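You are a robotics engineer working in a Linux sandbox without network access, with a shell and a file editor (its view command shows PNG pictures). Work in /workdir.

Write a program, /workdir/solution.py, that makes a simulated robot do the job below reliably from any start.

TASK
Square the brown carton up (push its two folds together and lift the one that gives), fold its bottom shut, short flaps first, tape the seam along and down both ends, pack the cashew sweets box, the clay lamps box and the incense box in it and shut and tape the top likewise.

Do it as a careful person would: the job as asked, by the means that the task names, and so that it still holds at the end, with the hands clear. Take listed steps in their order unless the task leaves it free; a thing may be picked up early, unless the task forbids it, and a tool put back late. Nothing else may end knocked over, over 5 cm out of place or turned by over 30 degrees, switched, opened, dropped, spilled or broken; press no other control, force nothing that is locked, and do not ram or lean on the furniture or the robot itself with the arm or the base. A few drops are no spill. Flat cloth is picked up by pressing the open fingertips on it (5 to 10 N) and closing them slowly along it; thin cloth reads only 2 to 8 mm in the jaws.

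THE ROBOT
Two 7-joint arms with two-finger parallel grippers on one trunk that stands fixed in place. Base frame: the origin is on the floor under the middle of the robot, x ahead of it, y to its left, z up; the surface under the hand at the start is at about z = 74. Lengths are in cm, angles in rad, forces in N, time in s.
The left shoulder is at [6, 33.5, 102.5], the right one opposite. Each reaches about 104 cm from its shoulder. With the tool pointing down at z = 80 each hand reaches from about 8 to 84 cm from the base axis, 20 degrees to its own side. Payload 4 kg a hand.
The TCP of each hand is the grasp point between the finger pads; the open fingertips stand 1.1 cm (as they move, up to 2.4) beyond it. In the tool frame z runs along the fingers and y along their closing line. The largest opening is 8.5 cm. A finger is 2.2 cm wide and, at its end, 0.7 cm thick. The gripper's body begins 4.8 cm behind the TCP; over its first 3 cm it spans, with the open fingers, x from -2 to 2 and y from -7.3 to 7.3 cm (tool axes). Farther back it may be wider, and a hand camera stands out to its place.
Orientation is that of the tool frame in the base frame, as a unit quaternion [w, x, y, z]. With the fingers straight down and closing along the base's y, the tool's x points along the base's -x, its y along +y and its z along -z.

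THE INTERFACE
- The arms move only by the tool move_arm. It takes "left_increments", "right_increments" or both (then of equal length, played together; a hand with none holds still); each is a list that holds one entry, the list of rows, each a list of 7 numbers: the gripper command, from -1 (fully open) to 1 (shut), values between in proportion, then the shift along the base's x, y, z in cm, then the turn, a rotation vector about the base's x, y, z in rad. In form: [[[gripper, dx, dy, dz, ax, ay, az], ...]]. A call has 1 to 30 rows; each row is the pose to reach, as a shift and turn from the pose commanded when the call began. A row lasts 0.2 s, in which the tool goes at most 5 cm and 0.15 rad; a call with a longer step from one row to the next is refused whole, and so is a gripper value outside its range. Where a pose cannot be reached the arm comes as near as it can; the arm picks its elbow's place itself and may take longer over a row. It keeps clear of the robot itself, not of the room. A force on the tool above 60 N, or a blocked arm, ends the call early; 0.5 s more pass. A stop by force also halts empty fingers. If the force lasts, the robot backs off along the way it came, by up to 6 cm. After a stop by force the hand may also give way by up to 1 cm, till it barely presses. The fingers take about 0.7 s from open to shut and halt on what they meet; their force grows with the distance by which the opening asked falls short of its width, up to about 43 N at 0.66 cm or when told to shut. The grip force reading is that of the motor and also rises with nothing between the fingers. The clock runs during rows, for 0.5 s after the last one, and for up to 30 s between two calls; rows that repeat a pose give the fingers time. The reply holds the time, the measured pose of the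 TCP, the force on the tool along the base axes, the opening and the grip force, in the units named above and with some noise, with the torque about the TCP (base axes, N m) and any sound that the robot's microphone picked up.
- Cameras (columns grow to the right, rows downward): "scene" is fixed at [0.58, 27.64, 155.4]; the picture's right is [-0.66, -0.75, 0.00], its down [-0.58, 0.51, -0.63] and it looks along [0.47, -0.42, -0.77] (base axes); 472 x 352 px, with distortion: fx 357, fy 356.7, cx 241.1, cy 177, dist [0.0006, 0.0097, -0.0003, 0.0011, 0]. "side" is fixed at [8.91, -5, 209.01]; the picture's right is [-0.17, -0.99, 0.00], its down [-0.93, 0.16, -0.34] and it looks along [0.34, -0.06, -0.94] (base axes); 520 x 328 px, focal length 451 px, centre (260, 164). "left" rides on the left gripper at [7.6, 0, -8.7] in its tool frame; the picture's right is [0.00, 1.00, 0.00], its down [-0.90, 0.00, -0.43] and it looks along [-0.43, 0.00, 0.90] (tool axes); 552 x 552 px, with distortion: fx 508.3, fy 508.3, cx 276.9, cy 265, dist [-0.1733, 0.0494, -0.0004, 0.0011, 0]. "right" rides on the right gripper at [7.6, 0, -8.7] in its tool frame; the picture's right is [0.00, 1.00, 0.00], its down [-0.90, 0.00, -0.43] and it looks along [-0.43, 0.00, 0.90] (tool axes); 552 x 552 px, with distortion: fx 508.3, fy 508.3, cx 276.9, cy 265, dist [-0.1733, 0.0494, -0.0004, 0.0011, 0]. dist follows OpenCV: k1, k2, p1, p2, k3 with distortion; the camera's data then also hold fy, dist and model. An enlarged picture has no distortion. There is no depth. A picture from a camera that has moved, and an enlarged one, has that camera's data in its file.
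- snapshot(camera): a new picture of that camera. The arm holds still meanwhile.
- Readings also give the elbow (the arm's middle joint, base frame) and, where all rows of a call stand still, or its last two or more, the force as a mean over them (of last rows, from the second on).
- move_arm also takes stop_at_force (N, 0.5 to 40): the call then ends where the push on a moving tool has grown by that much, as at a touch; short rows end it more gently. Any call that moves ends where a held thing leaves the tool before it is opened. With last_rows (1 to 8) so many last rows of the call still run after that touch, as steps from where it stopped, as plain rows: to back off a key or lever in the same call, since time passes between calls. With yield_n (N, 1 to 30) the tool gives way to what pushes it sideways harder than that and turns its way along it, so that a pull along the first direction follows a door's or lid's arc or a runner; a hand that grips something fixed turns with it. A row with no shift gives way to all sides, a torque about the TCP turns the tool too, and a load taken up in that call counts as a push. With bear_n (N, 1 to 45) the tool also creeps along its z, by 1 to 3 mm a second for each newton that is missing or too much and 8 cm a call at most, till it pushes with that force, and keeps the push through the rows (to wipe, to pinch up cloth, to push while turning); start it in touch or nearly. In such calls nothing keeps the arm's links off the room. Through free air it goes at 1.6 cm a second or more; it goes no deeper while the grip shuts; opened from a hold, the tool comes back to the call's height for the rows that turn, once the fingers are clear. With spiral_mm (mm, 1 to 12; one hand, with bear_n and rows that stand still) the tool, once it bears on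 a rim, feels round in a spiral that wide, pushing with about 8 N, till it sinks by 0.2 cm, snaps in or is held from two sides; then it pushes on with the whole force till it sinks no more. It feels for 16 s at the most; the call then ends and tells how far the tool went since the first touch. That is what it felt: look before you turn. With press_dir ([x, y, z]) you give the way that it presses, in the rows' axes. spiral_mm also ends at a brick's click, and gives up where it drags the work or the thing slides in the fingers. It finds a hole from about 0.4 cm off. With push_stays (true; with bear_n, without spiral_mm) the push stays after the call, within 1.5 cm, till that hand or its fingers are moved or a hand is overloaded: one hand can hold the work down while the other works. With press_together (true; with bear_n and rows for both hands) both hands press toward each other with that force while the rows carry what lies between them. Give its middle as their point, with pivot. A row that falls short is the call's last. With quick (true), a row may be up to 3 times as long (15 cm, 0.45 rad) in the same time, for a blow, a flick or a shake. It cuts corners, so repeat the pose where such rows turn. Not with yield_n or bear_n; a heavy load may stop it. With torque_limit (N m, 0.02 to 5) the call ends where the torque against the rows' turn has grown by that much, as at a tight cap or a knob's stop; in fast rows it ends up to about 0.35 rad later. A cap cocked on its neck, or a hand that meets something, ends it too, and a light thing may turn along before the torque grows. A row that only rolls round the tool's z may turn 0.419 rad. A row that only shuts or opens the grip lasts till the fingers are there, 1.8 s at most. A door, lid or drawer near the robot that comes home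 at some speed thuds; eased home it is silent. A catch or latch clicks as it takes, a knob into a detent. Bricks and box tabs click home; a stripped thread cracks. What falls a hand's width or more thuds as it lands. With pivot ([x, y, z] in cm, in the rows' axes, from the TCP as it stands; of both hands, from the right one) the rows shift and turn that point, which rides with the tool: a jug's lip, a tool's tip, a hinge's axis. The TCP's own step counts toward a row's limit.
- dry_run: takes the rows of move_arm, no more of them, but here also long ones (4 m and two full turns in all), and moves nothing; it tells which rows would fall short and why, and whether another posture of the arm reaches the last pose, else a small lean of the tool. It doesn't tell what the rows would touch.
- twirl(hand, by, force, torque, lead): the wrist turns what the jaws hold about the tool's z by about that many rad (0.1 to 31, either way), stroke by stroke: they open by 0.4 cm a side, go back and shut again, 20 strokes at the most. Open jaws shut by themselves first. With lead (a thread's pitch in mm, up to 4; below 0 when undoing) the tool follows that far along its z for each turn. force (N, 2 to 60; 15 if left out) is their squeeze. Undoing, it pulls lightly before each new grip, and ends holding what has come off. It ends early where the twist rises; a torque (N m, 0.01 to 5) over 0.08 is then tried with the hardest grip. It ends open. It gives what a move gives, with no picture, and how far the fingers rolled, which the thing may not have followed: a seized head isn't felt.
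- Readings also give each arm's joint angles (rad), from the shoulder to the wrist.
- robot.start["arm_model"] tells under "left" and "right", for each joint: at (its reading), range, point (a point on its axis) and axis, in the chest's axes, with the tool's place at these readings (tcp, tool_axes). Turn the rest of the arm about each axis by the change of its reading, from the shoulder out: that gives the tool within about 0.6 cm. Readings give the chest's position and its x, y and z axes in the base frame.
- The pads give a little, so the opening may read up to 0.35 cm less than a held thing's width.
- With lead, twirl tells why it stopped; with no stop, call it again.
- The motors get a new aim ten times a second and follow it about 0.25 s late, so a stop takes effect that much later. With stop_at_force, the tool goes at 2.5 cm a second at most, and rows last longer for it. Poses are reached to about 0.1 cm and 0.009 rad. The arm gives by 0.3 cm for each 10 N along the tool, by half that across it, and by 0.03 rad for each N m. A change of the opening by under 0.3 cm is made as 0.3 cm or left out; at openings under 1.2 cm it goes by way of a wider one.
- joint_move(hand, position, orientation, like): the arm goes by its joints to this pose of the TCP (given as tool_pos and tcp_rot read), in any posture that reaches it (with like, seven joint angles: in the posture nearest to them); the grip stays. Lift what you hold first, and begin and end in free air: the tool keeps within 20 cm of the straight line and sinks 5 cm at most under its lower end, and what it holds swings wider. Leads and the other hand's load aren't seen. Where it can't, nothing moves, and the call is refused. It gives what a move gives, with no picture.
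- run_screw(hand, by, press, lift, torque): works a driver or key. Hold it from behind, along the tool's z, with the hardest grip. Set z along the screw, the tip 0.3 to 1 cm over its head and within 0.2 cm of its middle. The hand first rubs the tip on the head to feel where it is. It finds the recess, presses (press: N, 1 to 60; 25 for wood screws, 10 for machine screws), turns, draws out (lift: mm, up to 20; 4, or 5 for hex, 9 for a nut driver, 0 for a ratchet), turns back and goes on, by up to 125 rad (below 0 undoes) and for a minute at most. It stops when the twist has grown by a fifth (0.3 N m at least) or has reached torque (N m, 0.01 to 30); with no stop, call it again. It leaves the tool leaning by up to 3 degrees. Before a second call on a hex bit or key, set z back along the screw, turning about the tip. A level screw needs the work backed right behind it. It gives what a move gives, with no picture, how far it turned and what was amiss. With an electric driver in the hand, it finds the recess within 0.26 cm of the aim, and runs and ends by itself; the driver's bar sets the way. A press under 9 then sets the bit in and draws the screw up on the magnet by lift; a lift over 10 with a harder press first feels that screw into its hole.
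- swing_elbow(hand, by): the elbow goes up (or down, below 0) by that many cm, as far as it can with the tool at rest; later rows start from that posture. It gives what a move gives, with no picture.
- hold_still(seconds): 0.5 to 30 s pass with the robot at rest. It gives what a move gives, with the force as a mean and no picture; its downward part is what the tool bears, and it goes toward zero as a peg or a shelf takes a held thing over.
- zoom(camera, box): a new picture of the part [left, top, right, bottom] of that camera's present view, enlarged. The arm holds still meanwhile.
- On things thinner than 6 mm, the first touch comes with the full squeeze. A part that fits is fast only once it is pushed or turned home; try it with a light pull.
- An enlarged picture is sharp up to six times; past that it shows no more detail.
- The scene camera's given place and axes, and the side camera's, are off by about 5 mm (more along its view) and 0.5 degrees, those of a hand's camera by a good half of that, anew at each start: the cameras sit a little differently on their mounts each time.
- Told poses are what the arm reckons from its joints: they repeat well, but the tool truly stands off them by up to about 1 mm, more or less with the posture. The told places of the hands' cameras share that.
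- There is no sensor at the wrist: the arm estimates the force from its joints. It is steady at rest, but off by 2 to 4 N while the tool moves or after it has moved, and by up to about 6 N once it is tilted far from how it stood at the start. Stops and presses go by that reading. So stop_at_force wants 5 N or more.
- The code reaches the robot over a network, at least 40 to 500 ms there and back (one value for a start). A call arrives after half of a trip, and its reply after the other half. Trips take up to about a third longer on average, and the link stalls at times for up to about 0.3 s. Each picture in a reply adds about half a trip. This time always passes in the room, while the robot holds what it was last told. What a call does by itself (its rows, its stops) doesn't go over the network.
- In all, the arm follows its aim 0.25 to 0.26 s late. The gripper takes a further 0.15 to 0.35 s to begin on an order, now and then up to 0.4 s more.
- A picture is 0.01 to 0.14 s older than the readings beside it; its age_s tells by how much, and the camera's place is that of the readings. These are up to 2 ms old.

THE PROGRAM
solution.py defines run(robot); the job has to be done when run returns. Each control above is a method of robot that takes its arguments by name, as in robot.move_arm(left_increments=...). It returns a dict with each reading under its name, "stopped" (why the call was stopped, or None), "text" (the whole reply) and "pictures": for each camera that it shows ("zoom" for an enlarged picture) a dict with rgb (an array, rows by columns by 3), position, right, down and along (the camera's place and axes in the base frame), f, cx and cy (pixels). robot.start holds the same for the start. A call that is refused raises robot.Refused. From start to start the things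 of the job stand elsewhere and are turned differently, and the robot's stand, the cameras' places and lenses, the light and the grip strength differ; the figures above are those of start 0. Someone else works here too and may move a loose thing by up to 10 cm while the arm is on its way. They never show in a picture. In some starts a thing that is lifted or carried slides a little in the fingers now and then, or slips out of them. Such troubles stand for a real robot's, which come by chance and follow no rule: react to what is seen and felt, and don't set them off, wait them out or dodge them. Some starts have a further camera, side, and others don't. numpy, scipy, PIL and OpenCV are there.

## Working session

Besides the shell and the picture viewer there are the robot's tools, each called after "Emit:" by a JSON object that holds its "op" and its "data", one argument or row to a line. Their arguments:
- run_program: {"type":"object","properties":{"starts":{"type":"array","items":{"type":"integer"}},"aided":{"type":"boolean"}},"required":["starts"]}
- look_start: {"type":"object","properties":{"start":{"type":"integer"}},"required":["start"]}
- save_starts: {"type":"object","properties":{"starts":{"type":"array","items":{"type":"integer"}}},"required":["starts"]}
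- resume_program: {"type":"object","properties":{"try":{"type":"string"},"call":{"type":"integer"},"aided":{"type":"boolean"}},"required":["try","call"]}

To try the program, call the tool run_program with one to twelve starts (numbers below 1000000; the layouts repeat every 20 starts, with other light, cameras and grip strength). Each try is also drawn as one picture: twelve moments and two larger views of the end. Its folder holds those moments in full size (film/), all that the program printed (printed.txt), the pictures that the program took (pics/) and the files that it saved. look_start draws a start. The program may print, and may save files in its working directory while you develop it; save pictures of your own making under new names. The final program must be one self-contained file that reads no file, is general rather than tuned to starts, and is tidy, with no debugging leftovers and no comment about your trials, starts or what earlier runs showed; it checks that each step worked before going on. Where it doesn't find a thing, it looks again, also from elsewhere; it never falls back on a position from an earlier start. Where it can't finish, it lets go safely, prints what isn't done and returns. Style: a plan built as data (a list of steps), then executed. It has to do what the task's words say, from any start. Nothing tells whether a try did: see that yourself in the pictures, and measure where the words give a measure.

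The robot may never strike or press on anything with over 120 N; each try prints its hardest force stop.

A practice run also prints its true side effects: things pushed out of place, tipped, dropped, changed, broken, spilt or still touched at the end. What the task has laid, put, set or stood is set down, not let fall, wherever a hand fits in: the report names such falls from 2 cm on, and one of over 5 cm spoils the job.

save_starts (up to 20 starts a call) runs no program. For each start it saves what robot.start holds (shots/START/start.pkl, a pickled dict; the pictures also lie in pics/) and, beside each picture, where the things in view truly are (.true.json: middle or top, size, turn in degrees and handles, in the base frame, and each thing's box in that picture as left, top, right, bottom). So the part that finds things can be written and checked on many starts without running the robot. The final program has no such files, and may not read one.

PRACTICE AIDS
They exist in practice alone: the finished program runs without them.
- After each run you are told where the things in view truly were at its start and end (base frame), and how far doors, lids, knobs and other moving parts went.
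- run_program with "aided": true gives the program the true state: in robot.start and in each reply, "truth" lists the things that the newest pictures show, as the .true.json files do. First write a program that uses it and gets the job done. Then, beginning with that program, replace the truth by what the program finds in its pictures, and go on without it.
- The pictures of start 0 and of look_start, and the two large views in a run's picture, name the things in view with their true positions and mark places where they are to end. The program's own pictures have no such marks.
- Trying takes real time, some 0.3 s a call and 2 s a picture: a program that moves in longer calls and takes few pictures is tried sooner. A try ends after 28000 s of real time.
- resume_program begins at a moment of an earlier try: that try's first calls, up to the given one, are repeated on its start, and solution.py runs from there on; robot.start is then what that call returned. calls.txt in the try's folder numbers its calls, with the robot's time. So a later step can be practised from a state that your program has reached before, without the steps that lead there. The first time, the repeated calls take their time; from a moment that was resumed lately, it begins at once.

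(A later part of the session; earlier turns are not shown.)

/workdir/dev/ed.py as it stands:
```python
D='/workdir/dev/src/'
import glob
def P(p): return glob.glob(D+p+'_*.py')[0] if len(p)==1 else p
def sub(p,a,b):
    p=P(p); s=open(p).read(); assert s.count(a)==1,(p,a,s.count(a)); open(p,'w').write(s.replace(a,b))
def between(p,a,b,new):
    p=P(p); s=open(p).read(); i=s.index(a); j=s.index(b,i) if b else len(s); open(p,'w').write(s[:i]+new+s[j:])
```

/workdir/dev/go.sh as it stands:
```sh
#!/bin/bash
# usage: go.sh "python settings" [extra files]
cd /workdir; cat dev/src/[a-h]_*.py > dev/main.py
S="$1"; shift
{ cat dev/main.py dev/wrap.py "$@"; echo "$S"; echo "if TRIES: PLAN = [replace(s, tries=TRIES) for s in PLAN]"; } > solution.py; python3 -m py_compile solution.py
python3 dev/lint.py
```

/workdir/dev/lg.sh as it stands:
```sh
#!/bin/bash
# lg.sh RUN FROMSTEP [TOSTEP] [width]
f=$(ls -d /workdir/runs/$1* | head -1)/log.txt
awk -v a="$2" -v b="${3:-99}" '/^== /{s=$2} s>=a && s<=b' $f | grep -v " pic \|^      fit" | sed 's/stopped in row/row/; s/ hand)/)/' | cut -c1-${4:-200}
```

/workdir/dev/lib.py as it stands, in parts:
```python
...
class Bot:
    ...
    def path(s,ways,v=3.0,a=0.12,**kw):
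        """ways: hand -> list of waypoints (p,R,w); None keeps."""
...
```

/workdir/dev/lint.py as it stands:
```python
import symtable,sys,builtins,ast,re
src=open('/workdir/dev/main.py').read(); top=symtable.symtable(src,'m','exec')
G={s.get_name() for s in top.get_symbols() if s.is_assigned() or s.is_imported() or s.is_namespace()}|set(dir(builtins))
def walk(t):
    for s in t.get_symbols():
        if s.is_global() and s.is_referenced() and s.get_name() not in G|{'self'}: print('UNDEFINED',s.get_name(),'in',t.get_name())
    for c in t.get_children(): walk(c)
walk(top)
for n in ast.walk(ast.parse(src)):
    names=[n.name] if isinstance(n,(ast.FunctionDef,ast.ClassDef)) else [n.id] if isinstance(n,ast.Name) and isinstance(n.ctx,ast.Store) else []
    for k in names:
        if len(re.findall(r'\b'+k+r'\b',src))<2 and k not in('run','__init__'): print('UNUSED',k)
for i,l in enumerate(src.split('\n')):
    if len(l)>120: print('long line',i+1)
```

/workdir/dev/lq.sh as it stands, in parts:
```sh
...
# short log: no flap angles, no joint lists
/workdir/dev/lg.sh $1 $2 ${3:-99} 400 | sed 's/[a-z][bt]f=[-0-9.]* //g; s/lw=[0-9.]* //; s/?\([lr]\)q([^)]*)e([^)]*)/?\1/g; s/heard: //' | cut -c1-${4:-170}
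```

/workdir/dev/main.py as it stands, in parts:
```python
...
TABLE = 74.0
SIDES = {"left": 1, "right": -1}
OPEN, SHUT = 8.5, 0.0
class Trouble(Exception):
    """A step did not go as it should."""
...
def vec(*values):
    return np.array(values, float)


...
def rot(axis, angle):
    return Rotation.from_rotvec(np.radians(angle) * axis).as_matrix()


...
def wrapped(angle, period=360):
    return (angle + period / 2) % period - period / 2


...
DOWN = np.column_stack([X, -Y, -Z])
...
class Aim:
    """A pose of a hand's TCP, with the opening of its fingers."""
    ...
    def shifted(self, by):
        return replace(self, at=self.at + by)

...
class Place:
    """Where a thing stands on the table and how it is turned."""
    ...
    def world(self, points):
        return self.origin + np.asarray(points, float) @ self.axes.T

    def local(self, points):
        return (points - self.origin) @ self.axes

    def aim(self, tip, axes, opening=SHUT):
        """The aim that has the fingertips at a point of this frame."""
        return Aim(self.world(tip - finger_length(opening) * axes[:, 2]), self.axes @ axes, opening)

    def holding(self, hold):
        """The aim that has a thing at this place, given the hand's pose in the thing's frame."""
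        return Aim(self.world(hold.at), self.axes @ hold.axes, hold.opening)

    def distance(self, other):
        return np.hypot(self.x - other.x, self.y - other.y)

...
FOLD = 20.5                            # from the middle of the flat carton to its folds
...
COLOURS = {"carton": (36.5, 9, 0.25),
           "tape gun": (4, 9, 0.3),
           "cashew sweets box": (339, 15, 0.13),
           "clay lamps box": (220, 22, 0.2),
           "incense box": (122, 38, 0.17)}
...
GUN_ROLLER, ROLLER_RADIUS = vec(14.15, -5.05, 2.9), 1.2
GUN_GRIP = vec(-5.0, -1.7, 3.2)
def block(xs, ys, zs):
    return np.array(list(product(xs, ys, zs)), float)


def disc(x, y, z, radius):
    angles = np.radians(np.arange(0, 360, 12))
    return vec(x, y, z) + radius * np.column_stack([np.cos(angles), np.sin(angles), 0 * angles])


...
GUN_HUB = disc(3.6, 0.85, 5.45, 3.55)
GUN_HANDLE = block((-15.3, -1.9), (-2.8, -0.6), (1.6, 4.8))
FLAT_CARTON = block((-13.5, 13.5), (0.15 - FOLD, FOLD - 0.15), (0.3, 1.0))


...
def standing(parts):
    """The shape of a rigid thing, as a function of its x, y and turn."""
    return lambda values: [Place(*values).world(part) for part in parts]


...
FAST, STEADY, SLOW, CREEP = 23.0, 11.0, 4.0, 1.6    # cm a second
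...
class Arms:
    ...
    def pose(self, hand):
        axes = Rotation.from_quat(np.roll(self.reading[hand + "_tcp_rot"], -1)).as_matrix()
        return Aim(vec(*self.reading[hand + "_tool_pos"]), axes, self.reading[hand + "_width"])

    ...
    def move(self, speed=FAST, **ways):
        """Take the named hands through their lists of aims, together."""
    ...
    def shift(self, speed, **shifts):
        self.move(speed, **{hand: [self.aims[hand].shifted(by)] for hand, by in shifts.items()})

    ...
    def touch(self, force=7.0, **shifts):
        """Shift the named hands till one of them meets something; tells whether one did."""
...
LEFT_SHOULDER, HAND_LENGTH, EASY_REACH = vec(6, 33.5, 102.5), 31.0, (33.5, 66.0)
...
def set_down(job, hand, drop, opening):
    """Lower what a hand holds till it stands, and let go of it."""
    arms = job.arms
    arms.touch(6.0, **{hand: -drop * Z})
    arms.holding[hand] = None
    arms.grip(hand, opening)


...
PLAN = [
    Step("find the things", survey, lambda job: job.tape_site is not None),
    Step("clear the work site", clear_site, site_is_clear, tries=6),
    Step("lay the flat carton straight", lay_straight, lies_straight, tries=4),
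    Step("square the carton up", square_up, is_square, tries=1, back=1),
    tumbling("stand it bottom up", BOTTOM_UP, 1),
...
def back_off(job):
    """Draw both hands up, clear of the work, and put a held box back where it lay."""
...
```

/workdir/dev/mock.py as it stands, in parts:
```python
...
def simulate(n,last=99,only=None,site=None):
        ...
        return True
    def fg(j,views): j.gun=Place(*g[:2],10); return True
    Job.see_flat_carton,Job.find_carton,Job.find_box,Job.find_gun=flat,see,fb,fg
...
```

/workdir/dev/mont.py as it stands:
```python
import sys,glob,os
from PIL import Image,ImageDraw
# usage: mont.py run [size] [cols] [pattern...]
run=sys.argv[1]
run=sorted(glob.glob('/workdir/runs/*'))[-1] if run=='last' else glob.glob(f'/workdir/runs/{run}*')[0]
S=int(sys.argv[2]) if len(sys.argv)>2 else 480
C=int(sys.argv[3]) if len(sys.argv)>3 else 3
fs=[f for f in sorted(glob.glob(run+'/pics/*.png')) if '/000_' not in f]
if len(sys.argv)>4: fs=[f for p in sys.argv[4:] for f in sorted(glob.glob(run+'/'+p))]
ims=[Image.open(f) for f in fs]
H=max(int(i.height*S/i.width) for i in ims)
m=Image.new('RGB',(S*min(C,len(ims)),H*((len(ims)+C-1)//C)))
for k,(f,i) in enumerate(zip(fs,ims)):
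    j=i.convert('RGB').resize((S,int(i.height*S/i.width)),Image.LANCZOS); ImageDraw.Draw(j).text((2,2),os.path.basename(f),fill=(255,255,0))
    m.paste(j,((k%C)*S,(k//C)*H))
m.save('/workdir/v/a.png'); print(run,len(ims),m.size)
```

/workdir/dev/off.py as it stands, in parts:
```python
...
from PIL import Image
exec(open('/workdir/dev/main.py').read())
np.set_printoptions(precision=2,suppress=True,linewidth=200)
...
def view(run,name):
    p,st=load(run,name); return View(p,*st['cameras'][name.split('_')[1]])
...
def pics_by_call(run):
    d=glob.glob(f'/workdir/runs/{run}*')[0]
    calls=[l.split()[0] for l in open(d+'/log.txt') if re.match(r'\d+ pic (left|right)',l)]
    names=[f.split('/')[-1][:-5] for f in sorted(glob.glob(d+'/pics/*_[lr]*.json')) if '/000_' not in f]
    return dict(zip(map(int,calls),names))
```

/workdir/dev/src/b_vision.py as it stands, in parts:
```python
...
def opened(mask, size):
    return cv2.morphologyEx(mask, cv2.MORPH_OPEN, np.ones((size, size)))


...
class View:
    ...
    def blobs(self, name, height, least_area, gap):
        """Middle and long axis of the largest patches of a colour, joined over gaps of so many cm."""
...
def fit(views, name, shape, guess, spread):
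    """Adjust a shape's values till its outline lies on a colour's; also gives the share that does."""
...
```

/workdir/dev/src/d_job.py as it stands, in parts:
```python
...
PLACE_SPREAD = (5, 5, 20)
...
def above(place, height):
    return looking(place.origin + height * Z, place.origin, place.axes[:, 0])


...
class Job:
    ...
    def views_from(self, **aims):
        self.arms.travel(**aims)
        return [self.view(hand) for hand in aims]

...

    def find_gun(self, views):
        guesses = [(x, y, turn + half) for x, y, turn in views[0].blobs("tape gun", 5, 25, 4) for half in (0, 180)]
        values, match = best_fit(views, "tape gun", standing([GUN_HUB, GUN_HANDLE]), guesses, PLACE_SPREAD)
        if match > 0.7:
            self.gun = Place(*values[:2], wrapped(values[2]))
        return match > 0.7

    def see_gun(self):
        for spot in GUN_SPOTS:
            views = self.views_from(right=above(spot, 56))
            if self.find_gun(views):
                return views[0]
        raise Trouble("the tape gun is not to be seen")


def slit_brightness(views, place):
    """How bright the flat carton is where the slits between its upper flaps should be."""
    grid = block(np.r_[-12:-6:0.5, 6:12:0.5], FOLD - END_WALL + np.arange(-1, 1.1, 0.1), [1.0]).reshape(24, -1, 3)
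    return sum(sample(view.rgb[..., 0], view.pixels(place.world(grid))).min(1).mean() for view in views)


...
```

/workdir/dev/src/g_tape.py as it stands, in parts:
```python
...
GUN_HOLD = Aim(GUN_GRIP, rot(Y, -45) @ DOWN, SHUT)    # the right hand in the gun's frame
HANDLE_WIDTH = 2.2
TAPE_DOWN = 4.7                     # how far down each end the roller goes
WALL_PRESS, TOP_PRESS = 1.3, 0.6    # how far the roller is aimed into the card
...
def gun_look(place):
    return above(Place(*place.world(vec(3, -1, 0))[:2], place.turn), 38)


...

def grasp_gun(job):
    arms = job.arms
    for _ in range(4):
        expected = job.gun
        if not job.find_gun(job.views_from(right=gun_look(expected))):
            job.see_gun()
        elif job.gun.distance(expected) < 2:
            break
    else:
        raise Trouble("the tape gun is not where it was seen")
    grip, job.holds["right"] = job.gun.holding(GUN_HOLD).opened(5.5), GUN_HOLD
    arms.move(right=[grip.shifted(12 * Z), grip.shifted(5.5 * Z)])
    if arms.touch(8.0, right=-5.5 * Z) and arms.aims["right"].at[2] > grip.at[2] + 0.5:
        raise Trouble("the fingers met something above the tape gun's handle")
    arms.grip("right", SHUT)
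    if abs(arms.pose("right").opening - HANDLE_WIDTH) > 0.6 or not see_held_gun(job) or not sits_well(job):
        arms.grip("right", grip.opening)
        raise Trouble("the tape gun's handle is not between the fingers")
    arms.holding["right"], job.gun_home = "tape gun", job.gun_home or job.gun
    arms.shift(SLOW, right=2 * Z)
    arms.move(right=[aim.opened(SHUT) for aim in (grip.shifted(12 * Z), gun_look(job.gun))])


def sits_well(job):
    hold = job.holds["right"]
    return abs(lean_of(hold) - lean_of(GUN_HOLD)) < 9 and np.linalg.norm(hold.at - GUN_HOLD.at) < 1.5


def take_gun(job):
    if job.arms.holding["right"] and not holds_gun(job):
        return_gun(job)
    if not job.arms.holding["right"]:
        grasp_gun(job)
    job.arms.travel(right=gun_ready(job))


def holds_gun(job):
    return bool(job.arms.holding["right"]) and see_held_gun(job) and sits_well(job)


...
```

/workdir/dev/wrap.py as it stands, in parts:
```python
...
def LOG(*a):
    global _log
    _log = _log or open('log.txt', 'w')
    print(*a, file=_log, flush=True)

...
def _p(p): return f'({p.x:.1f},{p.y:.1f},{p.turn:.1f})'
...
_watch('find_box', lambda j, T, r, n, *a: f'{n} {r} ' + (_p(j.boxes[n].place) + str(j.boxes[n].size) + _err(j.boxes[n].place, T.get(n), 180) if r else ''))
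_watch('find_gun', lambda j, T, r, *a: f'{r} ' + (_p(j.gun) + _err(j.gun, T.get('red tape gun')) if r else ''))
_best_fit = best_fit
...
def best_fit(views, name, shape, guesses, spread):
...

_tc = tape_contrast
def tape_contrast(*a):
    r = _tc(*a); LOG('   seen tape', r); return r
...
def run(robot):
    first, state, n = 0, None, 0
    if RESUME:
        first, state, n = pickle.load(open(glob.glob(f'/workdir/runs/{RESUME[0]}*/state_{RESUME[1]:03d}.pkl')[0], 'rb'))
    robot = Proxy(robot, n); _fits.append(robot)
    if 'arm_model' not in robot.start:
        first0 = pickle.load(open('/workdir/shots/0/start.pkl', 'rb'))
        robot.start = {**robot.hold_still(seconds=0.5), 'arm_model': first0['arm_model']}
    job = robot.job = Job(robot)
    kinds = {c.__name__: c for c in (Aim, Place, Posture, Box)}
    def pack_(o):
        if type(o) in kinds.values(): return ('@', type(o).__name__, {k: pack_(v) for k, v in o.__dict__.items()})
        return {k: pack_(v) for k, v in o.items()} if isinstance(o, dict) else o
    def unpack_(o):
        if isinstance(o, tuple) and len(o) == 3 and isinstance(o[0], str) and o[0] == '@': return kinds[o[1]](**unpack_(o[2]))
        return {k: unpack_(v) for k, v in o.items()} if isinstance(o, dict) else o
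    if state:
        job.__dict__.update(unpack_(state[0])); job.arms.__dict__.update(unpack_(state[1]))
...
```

View /workdir/v/a.png

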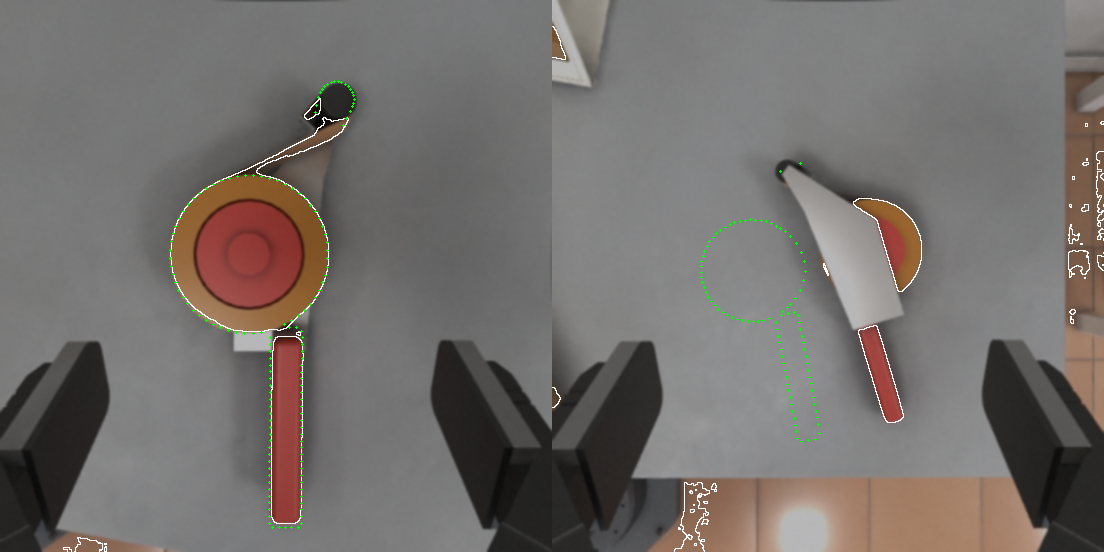

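```bash
cd /workdir/dev && python3 - <<'E'
import sys; sys.path.insert(0,'/workdir/dev')
from ed import *
sub('a','''           "tape gun": (4, 9, 0.3),
''','''           "tape gun": (4, 9, 0.3),
           "tape gun and roll": (17, 22, 0.35),
''')
sub('a','''GUN_HANDLE = block((-15.3, -1.9), (-2.8, -0.6), (1.6, 4.8))
FLAT_CARTON = block((-13.5, 13.5), (0.15 - FOLD, FOLD - 0.15), (0.3, 1.0))
''','''GUN_ROLL = np.vstack([disc(3.6, 0.85, z, 5.4) for z in (0.5, 5.3)])
GUN_HANDLE = block((-15.2, -1.9), (-2.8, -0.6), (1.6, 4.8))
GUN_BODY = np.vstack([GUN_ROLL, GUN_HANDLE, GUN_HUB, disc(3.6, -1.0, 0, 3.2),
                      *(disc(*GUN_ROLLER[:2], z, ROLLER_RADIUS) for z in (0.4, 5.4))])
GUN_FALLS = ((180, 0), (90, -7), (270, -21), (270, 48))    # the rolls and pitches at which a fallen gun rests
FLAT_CARTON = block((-13.5, 13.5), (0.15 - FOLD, FOLD - 0.15), (0.3, 1.0))


@dataclass(frozen=True)
class GunPlace(Place):
    """Where the tape gun rests, hub up or else rolled about its handle and pitched."""
    roll: float = 0.0
    pitch: float = 0.0

    @property
    def origin(self):
        return vec(self.x, self.y, TABLE - (GUN_BODY @ self.axes[2]).min())

    @property
    def axes(self):
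        return rot(Z, self.turn) @ rot(Y, self.pitch) @ rot(X, self.roll)
''')
between('d','    def find_gun(self, views):','    def see_gun','''    def find_gun(self, views):
        guesses = [(x, y, turn + half) for x, y, turn in views[0].blobs("tape gun", 5, 25, 4) for half in (0, 180)]
        fits = {(0, 0): best_fit(views, "tape gun", standing([GUN_HUB, GUN_HANDLE]), guesses, PLACE_SPREAD)}
        if fits[0, 0][1] < 0.8:
            fits.update({fall: fit_fallen_gun(views, *fall) for fall in GUN_FALLS})
        rest = max(fits, key=lambda rest: fits[rest][1])
        values, match = fits[rest]
        if match > 0.68:
            self.gun = GunPlace(*values[:2], wrapped(values[2]), *rest)
        return match > 0.68

''')
sub('d','''def slit_brightness(''','''def fit_fallen_gun(views, roll, pitch):
    parts = [GUN_HANDLE, GUN_ROLL[GUN_ROLL[:, 1] > 2.3] if roll == 180 else GUN_ROLL]    # its side plate hides the rest
    handle = GunPlace(0, 0, 0, roll, pitch).world(GUN_HANDLE.mean(0))
    guesses = [(*Place(x, y, turn + half).world(-handle)[:2], turn + half)
               for x, y, turn in views[0].blobs("tape gun", handle[2] - TABLE, 15, 0) for half in (0, 180)]
    return best_fit(views, "tape gun and roll",
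                    lambda values: [GunPlace(*values, roll, pitch).world(part) for part in parts], guesses, PLACE_SPREAD)


def slit_brightness(''')
sub('g','''HANDLE_WIDTH = 2.2
''','''HANDLE_WIDTH, HANDLE_HEIGHT = 2.2, 3.2
RIGHTING = {0: (0, 0), 90: (-55, -3), 180: (78, -8), 270: (62, 0)}    # by roll: roll on so far, let go at this pitch
''')
sub('g','''    return above(Place(*place.world(vec(3, -1, 0))[:2], place.turn), 38)
''','''    return above(Place(*place.world(vec(3, -1, 0))[:2], np.clip(place.turn, -30, 20)), 38)
''')
between('g','def grasp_gun(job):','def sits_well','''def look_at_gun(job):
    for _ in range(4):
        expected = job.gun
        if not job.find_gun(job.views_from(right=gun_look(expected))):
            job.see_gun()
        if job.gun.distance(expected) < 2:
            return job.gun
    raise Trouble("the tape gun is not where it was seen")


def gun_is_handy(job):
    wrist = job.gun.world(GUN_HOLD.at - HAND_LENGTH * GUN_HOLD.axes[:, 2])
    return not job.gun.roll and -30 < job.gun.turn < 22 and job.gun.y < job.tape_site.y - 26 \\
        and wrist[0] > 10 and np.linalg.norm(wrist - LEFT_SHOULDER * (1, -1, 1)) > 24.3


def close_on_handle(job, grip):
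    arms = job.arms
    arms.move(right=[grip.shifted(12 * Z), grip.shifted(5.5 * Z)])
    if arms.touch(8.0, right=-5.5 * Z) and arms.aims["right"].at[2] > grip.at[2] + 0.5:
        raise Trouble("the fingers met something above the tape gun's handle")
    arms.grip("right", SHUT)
    if abs(arms.pose("right").opening - (HANDLE_HEIGHT if job.gun.roll % 180 else HANDLE_WIDTH)) > 0.5:
        arms.grip("right", grip.opening)
        raise Trouble("the tape gun's handle is not between the fingers")
    arms.holding["right"] = "tape gun"


def set_gun_right(job):
    """Take a fallen or strayed gun to a free spot, and turn and tip it one move toward lying handy."""
    arms, gun = job.arms, job.gun
    roll, pitch = RIGHTING[gun.roll]
    turn = wrapped((-15 if roll > 0 else 5) - gun.turn)
    if abs(turn) > 100:
        turn, roll, pitch = turn / 2, 0, gun.pitch
    heading = wrapped(gun.turn + turn / 2 + 20, 180) - 20 - turn / 2
    grip = Aim(gun.world(GUN_GRIP), rot(Z, heading) @ DOWN, 5.5)
    grip = grip.shifted(max(0, TABLE + 3 - grip.at[2]) * Z)
    close_on_handle(job, grip)
    hold = job.holds["right"] = Aim(gun.local(grip.at), gun.axes.T @ grip.axes, SHUT)
    spot = replace(gun, x=job.tape_site.x + 4, y=job.tape_site.y - 42)
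    goal = GunPlace(spot.x, spot.y, gun.turn + turn, gun.roll + roll, pitch).holding(hold)
    arms.move(STEADY, right=[place.holding(hold).shifted(2.5 * Z) for place in
                             (gun, spot, replace(spot, turn=gun.turn + turn, roll=gun.roll + roll / 3))]
              + [goal.shifted(2 * Z)])
    set_down(job, "right", 2.6, 4.6)
    job.gun, away = spot, arms.aims["right"].shifted(-6 * goal.axes[:, 2])
    arms.move(STEADY, right=[away, away.shifted(10 * Z)])


def grasp_gun(job):
    arms = job.arms
    for _ in range(6):
        look_at_gun(job)
        if gun_is_handy(job):
            break
        set_gun_right(job)
    else:
        raise Trouble("the tape gun does not come to lie hub up")
    grip, job.holds["right"] = job.gun.holding(GUN_HOLD).opened(5.5), GUN_HOLD
    job.gun_home = job.gun_home or job.gun
    close_on_handle(job, grip)
    if not holds_gun(job):
        set_down(job, "right", 0.1, grip.opening)
        raise Trouble("the tape gun does not sit well in the fingers")
    arms.shift(SLOW, right=2 * Z)
    arms.move(right=[aim.opened(SHUT) for aim in (grip.shifted(12 * Z), gun_look(job.gun))])


''')
sub('/workdir/dev/wrap.py',"for c in (Aim, Place, Posture, Box)}","for c in (Aim, Place, Posture, Box, GunPlace)}")
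sub('/workdir/dev/wrap.py',"(_p(j.gun) + _err","(_p(j.gun) + f'{j.gun.roll},{j.gun.pitch}' + _err")
sub('/workdir/dev/mock.py',"j.gun=Place(*g[:2],10)","j.gun=GunPlace(*g[:2],10)")
E
cat > /tmp/x.py <<'E'
def resync(job):
    job.arms.aims={h: job.arms.pose(h) for h in SIDES}; job.gun_home=job.gun=GunPlace(job.gun.x,job.gun.y,job.gun.turn)
E
./go.sh "RESUME=('043_start2',119); LAST=7; TRIES=1; FILM=(7,); HOOK=resync" /tmp/x.py; cat > /tmp/g.py <<'E'
exec(open('/workdir/dev/off.py').read())
by=pics_by_call('043_start2')
for c in (121,130,132,134,136,138):
    v=view('043_start2',by[c]); print(c,[(f,np.round(r[0],1) if r[1]>.6 else '',round(float(r[1]),2)) for f in GUN_FALLS for r in [fit_fallen_gun([v],*f)]])
E
python3 /tmp/g.py
```

```text
long line 761
121 [((180, 0), array([  36.7,  -58.7, -169.8]), 0.82), ((90, -7), '', 0.33), ((270, -21), '', 0.44), ((270, 48), '', 0.16)]
130 [((180, 0), '', 0.52), ((90, -7), '', 0.34), ((270, -21), '', 0.3), ((270, 48), '', 0.0)]
132 [((180, 0), array([ 56. , -66.9,  15.5]), 0.7), ((90, -7), '', 0.24), ((270, -21), '', 0.28), ((270, 48), '', 0.31)]
134 [((180, 0), array([ 55.8, -66.7,  16.3]), 0.82), ((90, -7), '', 0.29), ((270, -21), '', 0.28), ((270, 48), '', 0.0)]
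136 [((180, 0), array([ 55.9, -66.8,  15.3]), 0.84), ((90, -7), '', 0.22), ((270, -21), '', 0.26), ((270, 48), '', 0.32)]
138 [((180, 0), array([  38.6,  -67.7, -164.5]), 0.73), ((90, -7), '', 0.33), ((270, -21), '', 0.35), ((270, 48), '', 0.35)]
```

Emit:
{"op": "resume_program", "data": {
  "try": "043_start2",
  "call": 129,
  "aided": true
}}

```text
start 2: the program ran to its end; ended at 271 s after 37 calls; force stops 0; side effects: gift tape gun is still touched; picture: runs/045_start2/film.png
truly, at the start (base frame, cm): brown carton middle [45.9, -14.9, 74.2], turned -92.0 degrees; cashew sweets box middle [41.8, 14.9, 75.7], turned -55.0 degrees; brown carton inside top [41.5, -14.7, 82.8], turned -92.0 degrees; clay lamps box middle [57.6, 9.3, 75.9], turned -94.0 degrees; incense box middle [73.8, 2.5, 75.2], turned -87.0 degrees; brown carton back top flap middle [54.8, -32.1, 75.2], turned to 0.0 degrees (shut 90.0, open 0.0); brown carton back wall middle [45.4, -31.8, 75.2], turned to 178.0 degrees (shut 90.0, open 0.0); brown carton back bottom flap middle [36.0, -31.6, 75.2], turned to 0.0 degrees (shut 90.0, open 0.0); red tape gun middle [53.9, -55.6, 76.9], turned 10.0 degrees; brown carton front top flap middle [55.3, -15.1, 74.2], turned to 0.0 degrees (shut 90.0, open 0.0); brown carton left top flap middle [55.0, -11.6, 74.9], turned to 0.0 degrees (shut 90.0, open 0.0); brown carton left wall middle [46.0, -11.3, 74.9], turned to 2.0 degrees (shut 90.0, open 0.0); brown carton front bottom flap middle [36.5, -14.6, 74.2], turned to 0.0 degrees (shut 90.0, open 0.0); brown carton left bottom flap middle [37.0, -11.1, 74.9], turned to 0.0 degrees (shut 90.0, open 0.0)
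truly, at the end (base frame, cm): brown carton middle [42.3, -10.6, 87.6], turned -147.0 degrees; cashew sweets box middle [42.3, 22.0, 75.7], turned 0.0 degrees; brown carton inside top [47.0, -17.9, 92.1], turned -147.0 degrees; clay lamps box middle [60.5, 22.0, 75.9], turned 0.0 degrees; incense box middle [69.4, 31.1, 75.2], turned 0.0 degrees; red tape gun middle [50.3, -44.6, 100.8], turned 20.0 degrees; brown carton back bottom flap middle [50.0, -22.5, 95.6], turned to 48.4 degrees (shut 90.0, open 0.0); brown carton front bottom flap middle [44.1, -13.4, 95.5], turned to 49.6 degrees (shut 90.0, open 0.0); brown carton back wall middle [51.7, -25.2, 87.6], turned to 90.0 degrees (shut 90.0, open 0.0); brown carton right bottom flap middle [40.4, -22.2, 92.5], turned to 87.3 degrees (shut 90.0, open 0.0); brown carton left bottom flap middle [53.6, -13.7, 92.5], turned to 87.2 degrees (shut 90.0, open 0.0); brown carton right wall middle [36.8, -24.5, 87.6], turned to 90.0 degrees (shut 90.0, open 0.0); brown carton left wall middle [57.3, -11.3, 87.6], turned to 90.0 degrees (shut 90.0, open 0.0); brown carton back top flap middle [51.7, -25.2, 78.3], turned to 0.4 degrees (shut 90.0, open 0.0); brown carton right top flap middle [36.7, -24.5, 78.7], turned to -0.0 degrees (shut 90.0, open 0.0); brown carton left top flap middle [57.3, -11.3, 78.7], turned to -0.0 degrees (shut 90.0, open 0.0)
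truly, parts that move: brown carton back top flap turns from 90 (shut) to 0 (open) degrees: 0 at the start, 0 to 0.4 on the way, 0.4 at the end; brown carton back wall turns from 90 (shut) to 0 (open) degrees: 178 at the start, 90 to 178 on the way, 90 at the end; brown carton back bottom flap turns from 90 (shut) to 0 (open) degrees: 0 at the start, 0 to 48.4 on the way, 48.4 at the end; brown carton front top flap turns from 90 (shut) to 0 (open) degrees: 0 at the start, 0 to 0.1 on the way, 0.1 at the end; brown carton left top flap turns from 90 (shut) to 0 (open) degrees: 0 at the start, 0 to 0 on the way, -0 at the end; brown carton left wall turns from 90 (shut) to 0 (open) degrees: 2 at the start, 2 to 90 on the way, 90 at the end; brown carton front bottom flap turns from 90 (shut) to 0 (open) degrees: 0 at the start, 0 to 49.6 on the way, 49.6 at the end; brown carton left bottom flap turns from 90 (shut) to 0 (open) degrees: 0 at the start, 0 to 87.2 on the way, 87.2 at the end
done to step 7, call 156, 271.1 s
```

```bash
cd /workdir/dev && ./lg.sh 045_start2 7 7 240 | sed 's/[a-z][bt]f=[-0-9.]* //g; s/lw=[0-9.]* //; s/C([^)]*)[-0-9,]*//' | head -34; grep "fit tape" ../runs/045_start2/log.txt | awk '{printf "%s ", $NF}'; python3 mont.py 045_start2 300 4 $(cd ../runs/045_start2; ls pics/*scene.png | sed -n '6p;8p;9p;14p;16p;17p'; ls fit_*tgar[789]* )
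```

```text
== 7 take the tape gun for the bottom
120 238s travel:516 R(53.9,-56.5,100.9)F(1,1,1)w8.5 | 
   seen find_gun True (47.8,-60.5,24.9)0,0 err(-0.00,0.10,0.9)
123 240s travel:516 R(48.0,-61.2,100.9)F(1,2,2)w8.5 | 
   seen find_gun True (47.8,-60.5,24.6)0,0 err(0.01,0.09,0.6)
126 242s close_on_handle:1253 R(44.0,-64.1,82.6)F(0,0,-0)w5.5 | 
128 245s close_on_handle:1254 R(43.9,-64.1,77.2)F(-0,1,0)w5.5 |  ?rq(-0.7,0.8,-0.0,1.7,0.0,0.7,1.1)e(28,-52,133)
130 246s close_on_handle:1256 R(43.9,-64.1,77.2)F(-0,-1,0)w2.2 |  ?rq(-0.7,0.8,-0.0,1.7,0.0,0.7,1.1)e(28,-52,133)
   HELD rtg (5.0,-1.8,0.4) 1
132 249s set_gun_right:1277 R(46.1,-62.0,79.2)F(1,-0,-4)w2.2 | 
134 251s set_down:884 R(46.2,-62.2,77.2)F(-0,-1,-2)w2.2 |  ! row 6 (right): TOUCH
136 252s set_down:886 R(46.1,-62.1,77.2)F(0,-0,1)w4.7 | 
138 255s set_gun_right:1282 R(46.2,-62.1,93.2)F(-1,-0,-1)w4.7 | 
140 256s travel:516 R(51.2,-60.6,100.8)F(-0,1,2)w8.5 | 
   seen find_gun True (51.0,-59.9,5.5)0,0 err(0.01,0.02,0.5)
143 258s close_on_handle:1253 R(46.2,-61.9,82.7)F(1,1,2)w5.5 |  ?rq(-1.7,1.0,-0.9,2.1,-0.9,-0.0,2.1)e(2,-67,127)
145 262s close_on_handle:1254 R(46.2,-62.0,77.2)F(1,2,2)w5.5 |  ?rq(-1.7,1.2,-1.0,2.1,-0.9,-0.2,2.3)e(1,-72,118)
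147 264s close_on_handle:1256 R(46.2,-62.0,77.2)F(1,1,2)w2.2 |  ?rq(-1.7,1.2,-1.0,2.1,-0.9,-0.2,2.3)e(0,-72,118)
   seen see_hold True (-4.9,-1.7,3.3) 42.6
   HELD rtg (3.4,-1.8,3.8) 2
150 265s grasp_gun:1300 R(46.1,-61.9,79.1)F(1,1,-4)w2.2 |  ?rq(-1.7,1.1,-1.0,2.1,-0.9,-0.2,2.2)e(1,-70,121)
152 268s grasp_gun:1301 R(50.9,-60.8,100.8)F(0,1,-4)w2.2 | 
154 271s travel:516 R(47.3,-45.3,105.2)F(-2,1,-2)w2.2 | 
   seen see_hold True (-5.0,-1.7,3.3) 45.5
   done 7 at call 156
0.93 0.97 0.98 1.00 1.00 /workdir/runs/045_start2 5 (1200, 446)ls: cannot access 'fit_*tgar[789]*': No such file or directory
```

View /workdir/v/a.png

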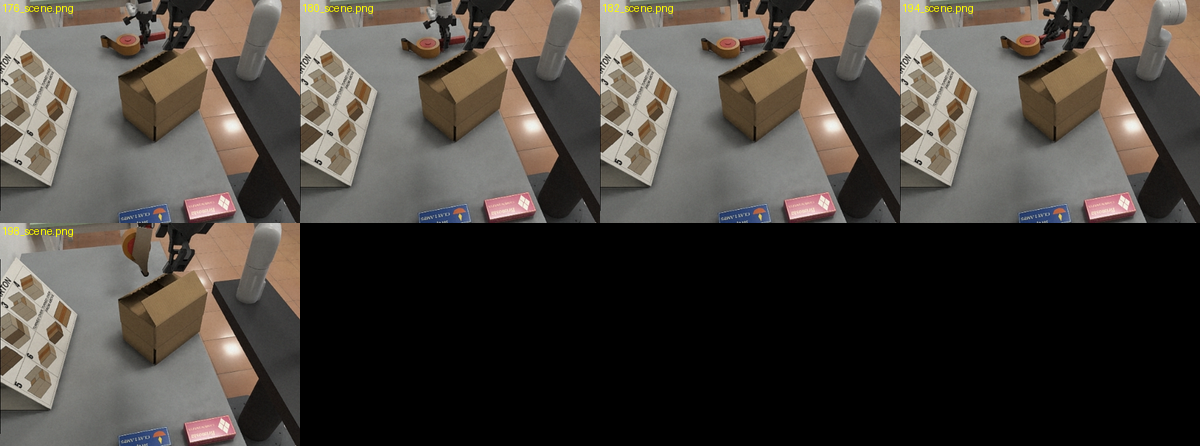

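```bash
cd /workdir/dev && python3 - <<'E'
import sys; sys.path.insert(0,'/workdir/dev')
from ed import *
between('d','def fit_fallen_gun(views, roll, pitch):','def slit_brightness','''def fit_fallen_gun(views, roll, pitch):
    """Fit the handle and what the side plate leaves bare of the roll; the worse of the two gives the match."""
    def shape(parts):
        return lambda values: [GunPlace(*values, roll, pitch).world(part) for part in parts]

    parts = [GUN_HANDLE, GUN_ROLL[GUN_ROLL[:, 1] > 2.3] if roll == 180 else GUN_ROLL]
    handle = GunPlace(0, 0, 0, roll, pitch).world(GUN_HANDLE.mean(0))
    fits = [(None, 0.0)]
    for (x, y, turn), half in product(views[0].blobs("tape gun", handle[2] - TABLE, 15, 0), (0, 180)):
        guess = (*Place(x, y, turn + half).world(-handle)[:2], turn + half)
        values, _ = fit(views, "tape gun and roll", shape(parts), guess, PLACE_SPREAD)
        fits.append((values, min(fit(views, "tape gun and roll", shape([part]), values, (0.1, 0.1, 0.5))[1]
                                 for part in parts)))
    return max(fits, key=lambda result: result[1])


''')
sub('d','''        if match > 0.68:
            self.gun = GunPlace(*values[:2], wrapped(values[2]), *rest)
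        return match > 0.68''','''        if match > 0.65:
            self.gun = GunPlace(*values[:2], wrapped(values[2]), *rest)
        return match > 0.65''')
sub('/workdir/dev/wrap.py','_tc = tape_contrast\n','''_ffg = fit_fallen_gun
def fit_fallen_gun(*a):
    r = _ffg(*a); LOG('      fit fallen', a[1:], r[0], f'{r[1]:.2f}'); return r
_tc = tape_contrast
''')
E
cat >> /tmp/x.py <<'E'
def probe(job):
    arms=job.arms
    for ang,h in ((92,7.5),(108,14),(100,10),(112,16),(90,7.5)):
        for _ in range(5):
            look_at_gun(job); t=job.robot.truth['red tape gun']; LOG('   TRUE',t['centre'],t['yaw'],t['tilt'])
            if gun_is_handy(job): break
            set_gun_right(job)
        grip=Aim(job.gun.world(GUN_GRIP),rot(Z,job.gun.turn)@DOWN,5.5)
        try:
            close_on_handle(job,grip)
            a=Aim(vec(50,-55,TABLE+h),rot(Z,-25)@rot(X,ang)@DOWN,SHUT)
            arms.move(STEADY,right=[grip.opened(SHUT).shifted(4*Z),a.shifted(3*Z),a]); arms.holding['right']=None
            arms.move(right=[a.opened(5.5).shifted(-6*a.axes[:,2])]); arms.shift(STEADY,right=12*Z)
        except Trouble as e: LOG('TROUBLE',e); back_off(job)
        LOG('DROPPED')
    take_gun(job)
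PLAN[7]=replace(PLAN[7],act=probe)
E
./go.sh "RESUME=('043_start2',119); LAST=7; TRIES=1; HOOK=resync" /tmp/x.py; python3 /tmp/g.py
```

```text
121 [((180, 0), '', 0.0), ((90, -7), '', 0.13), ((270, -21), '', 0.15), ((270, 48), '', 0.0)]
130 [((180, 0), '', 0.39), ((90, -7), '', 0.18), ((270, -21), '', 0.17), ((270, 48), '', 0.0)]
132 [((180, 0), array([ 56. , -66.9,  15.5]), 0.63), ((90, -7), '', 0.0), ((270, -21), '', 0.19), ((270, 48), '', 0.0)]
134 [((180, 0), array([ 55.8, -66.7,  16.3]), 0.75), ((90, -7), '', 0.0), ((270, -21), '', 0.0), ((270, 48), '', 0.0)]
136 [((180, 0), array([ 55.9, -66.8,  15.3]), 0.8), ((90, -7), '', 0.0), ((270, -21), '', 0.12), ((270, 48), '', 0.12)]
138 [((180, 0), '', 0.44), ((90, -7), '', 0.21), ((270, -21), '', 0.17), ((270, 48), '', 0.0)]
```

Emit:
{"op": "resume_program", "data": {
  "try": "043_start2",
  "call": 119,
  "aided": true
}}

```text
start 2: the program ran to its end; ended at 309 s after 48 calls; force stops 0; side effects: none; picture: runs/046_start2/film.png
truly, at the start (base frame, cm): brown carton middle [45.9, -14.9, 74.2], turned -92.0 degrees; cashew sweets box middle [41.8, 14.9, 75.7], turned -55.0 degrees; brown carton inside top [41.5, -14.7, 82.8], turned -92.0 degrees; clay lamps box middle [57.6, 9.3, 75.9], turned -94.0 degrees; incense box middle [73.8, 2.5, 75.2], turned -87.0 degrees; brown carton back top flap middle [54.8, -32.1, 75.2], turned to 0.0 degrees (shut 90.0, open 0.0); brown carton back wall middle [45.4, -31.8, 75.2], turned to 178.0 degrees (shut 90.0, open 0.0); brown carton back bottom flap middle [36.0, -31.6, 75.2], turned to 0.0 degrees (shut 90.0, open 0.0); red tape gun middle [53.9, -55.6, 76.9], turned 10.0 degrees; brown carton front top flap middle [55.3, -15.1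, 74.2], turned to 0.0 degrees (shut 90.0, open 0.0); brown carton left top flap middle [55.0, -11.6, 74.9], turned to 0.0 degrees (shut 90.0, open 0.0); brown carton left wall middle [46.0, -11.3, 74.9], turned to 2.0 degrees (shut 90.0, open 0.0); brown carton front bottom flap middle [36.5, -14.6, 74.2], turned to 0.0 degrees (shut 90.0, open 0.0); brown carton left bottom flap middle [37.0, -11.1, 74.9], turned to 0.0 degrees (shut 90.0, open 0.0)
truly, at the end (base frame, cm): brown carton middle [42.3, -10.6, 87.6], turned -147.0 degrees; cashew sweets box middle [42.3, 22.0, 75.7], turned 0.0 degrees; brown carton inside top [47.0, -17.9, 92.1], turned -147.0 degrees; clay lamps box middle [60.5, 22.0, 75.9], turned 0.0 degrees; incense box middle [69.4, 31.1, 75.2], turned 0.0 degrees; brown carton front bottom flap middle [44.1, -13.4, 95.5], turned to 49.6 degrees (shut 90.0, open 0.0); brown carton left bottom flap middle [53.6, -13.7, 92.5], turned to 87.2 degrees (shut 90.0, open 0.0); brown carton back bottom flap middle [50.0, -22.5, 95.6], turned to 48.4 degrees (shut 90.0, open 0.0); brown carton left wall middle [57.3, -11.3, 87.6], turned to 90.0 degrees (shut 90.0, open 0.0); brown carton right bottom flap middle [40.4, -22.2, 92.5], turned to 87.3 degrees (shut 90.0, open 0.0); brown carton back wall middle [51.7, -25.2, 87.6], turned to 90.0 degrees (shut 90.0, open 0.0); brown carton right wall middle [36.8, -24.5, 87.6], turned to 90.0 degrees (shut 90.0, open 0.0); brown carton left top flap middle [57.3, -11.3, 78.7], turned to -0.0 degrees (shut 90.0, open 0.0); brown carton front top flap middle [42.3, -10.6, 78.3], turned to 0.1 degrees (shut 90.0, open 0.0); brown carton back top flap middle [51.7, -25.2, 78.3], turned to 0.4 degrees (shut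 90.0, open 0.0)
truly, parts that move: brown carton back top flap turns from 90 (shut) to 0 (open) degrees: 0 at the start, 0 to 0.4 on the way, 0.4 at the end; brown carton back wall turns from 90 (shut) to 0 (open) degrees: 178 at the start, 90 to 178 on the way, 90 at the end; brown carton back bottom flap turns from 90 (shut) to 0 (open) degrees: 0 at the start, 0 to 48.4 on the way, 48.4 at the end; brown carton front top flap turns from 90 (shut) to 0 (open) degrees: 0 at the start, 0 to 0.1 on the way, 0.1 at the end; brown carton left top flap turns from 90 (shut) to 0 (open) degrees: 0 at the start, 0 to 0 on the way, -0 at the end; brown carton left wall turns from 90 (shut) to 0 (open) degrees: 2 at the start, 2 to 90 on the way, 90 at the end; brown carton front bottom flap turns from 90 (shut) to 0 (open) degrees: 0 at the start, 0 to 49.6 on the way, 49.6 at the end; brown carton left bottom flap turns from 90 (shut) to 0 (open) degrees: 0 at the start, 0 to 87.2 on the way, 87.2 at the end
take the tape gun for the bottom: the tape gun is not to be seen
FAILED step 7 take the tape gun for the bottom at call 167, 308.9 s
```

```bash
cd /workdir/dev; cat lg.sh; cat lq.sh; cat go.sh; ls ../runs/046_start2 | head -100; cat /tmp/x.py
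```

```text
#!/bin/bash
# lg.sh RUN FROMSTEP [TOSTEP] [width]
f=$(ls -d /workdir/runs/$1* | head -1)/log.txt
awk -v a="$2" -v b="${3:-99}" '/^== /{s=$2} s>=a && s<=b' $f | grep -v " pic \|^      fit" | sed 's/stopped in row/row/; s/ hand)/)/' | cut -c1-${4:-200}
#!/bin/bash
# short log: no flap angles, no joint lists
/workdir/dev/lg.sh $1 $2 ${3:-99} 400 | sed 's/[a-z][bt]f=[-0-9.]* //g; s/lw=[0-9.]* //; s/?\([lr]\)q([^)]*)e([^)]*)/?\1/g; s/heard: //' | cut -c1-${4:-170}
#!/bin/bash
# usage: go.sh "python settings" [extra files]
cd /workdir; cat dev/src/[a-h]_*.py > dev/main.py
S="$1"; shift
{ cat dev/main.py dev/wrap.py "$@"; echo "$S"; echo "if TRIES: PLAN = [replace(s, tries=TRIES) for s in PLAN]"; } > solution.py; python3 -m py_compile solution.py
python3 dev/lint.py
calls.txt
film
film.png
fit_121_tg94.jpg
fit_129_tg83.jpg
fit_131_tg88.jpg
fit_140_tg95.jpg
fit_149_tg92.jpg
fit_156_tg0.jpg
fit_158_tg21.jpg
fit_160_tg23.jpg
fit_162_tg21.jpg
fit_164_tg0.jpg
fit_166_tg0.jpg
log.txt
moves.pkl
pics
printed.txt
solution.py
def resync(job):
    job.arms.aims={h: job.arms.pose(h) for h in SIDES}; job.gun_home=job.gun=GunPlace(job.gun.x,job.gun.y,job.gun.turn)
def probe(job):
    arms=job.arms
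    for ang,h in ((92,7.5),(108,14),(100,10),(112,16),(90,7.5)):
        for _ in range(5):
            look_at_gun(job); t=job.robot.truth['red tape gun']; LOG('   TRUE',t['centre'],t['yaw'],t['tilt'])
            if gun_is_handy(job): break
            set_gun_right(job)
        grip=Aim(job.gun.world(GUN_GRIP),rot(Z,job.gun.turn)@DOWN,5.5)
        try:
            close_on_handle(job,grip)
            a=Aim(vec(50,-55,TABLE+h),rot(Z,-25)@rot(X,ang)@DOWN,SHUT)
            arms.move(STEADY,right=[grip.opened(SHUT).shifted(4*Z),a.shifted(3*Z),a]); arms.holding['right']=None
            arms.move(right=[a.opened(5.5).shifted(-6*a.axes[:,2])]); arms.shift(STEADY,right=12*Z)
        except Trouble as e: LOG('TROUBLE',e); back_off(job)
        LOG('DROPPED')
    take_gun(job)
PLAN[7]=replace(PLAN[7],act=probe)
```

```bash
cd /workdir/dev; grep -E "fit fallen|TRUE|DROPPED|TROUBLE|fit gun|STEP" ../runs/046_start2/log.txt | cut -c1-260 | head -80
```

```text
   TRUE [53.9, -55.6, 76.9] 10.0 0
DROPPED
   TRUE [45.8, -53.6, 76.9] -96.0 0
   TRUE [51.4, -60.2, 76.9] -45.0 0
   TRUE [50.9, -60.1, 76.9] 5.0 0
TROUBLE stopped in row 18 (right hand): the arm was blocked (forearm on something outside); the commanded pose is now the measured one
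DROPPED
      fit fallen (180, 0) [ 48.91 -76.57 347.  ] 0.23
      fit fallen (90, -7) None 0.00
      fit fallen (270, -21) None 0.00
      fit fallen (270, 48) None 0.00
      fit fallen (180, 0) None 0.00
      fit fallen (90, -7) [ 30.18 -71.17 149.1 ] 0.46
      fit fallen (270, -21) [ 32.85 -66.01 153.08] 0.42
      fit fallen (270, 48) None 0.00
      fit fallen (180, 0) [ 51.46 -78.17 345.48] 0.27
      fit fallen (90, -7) [ 50.77 -75.17 334.94] 0.36
      fit fallen (270, -21) [ 48.24 -80.65 335.22] 0.34
      fit fallen (270, 48) None 0.00
      fit fallen (180, 0) [ 51.94 -78.01 348.18] 0.22
      fit fallen (90, -7) [ 50.65 -75.2  334.32] 0.55
      fit fallen (270, -21) [ 48.21 -80.68 335.35] 0.56
      fit fallen (270, 48) [ 40.53 -67.74 157.51] 0.19
      fit fallen (180, 0) None 0.00
      fit fallen (90, -7) None 0.00
      fit fallen (270, -21) None 0.00
      fit fallen (270, 48) None 0.00
```

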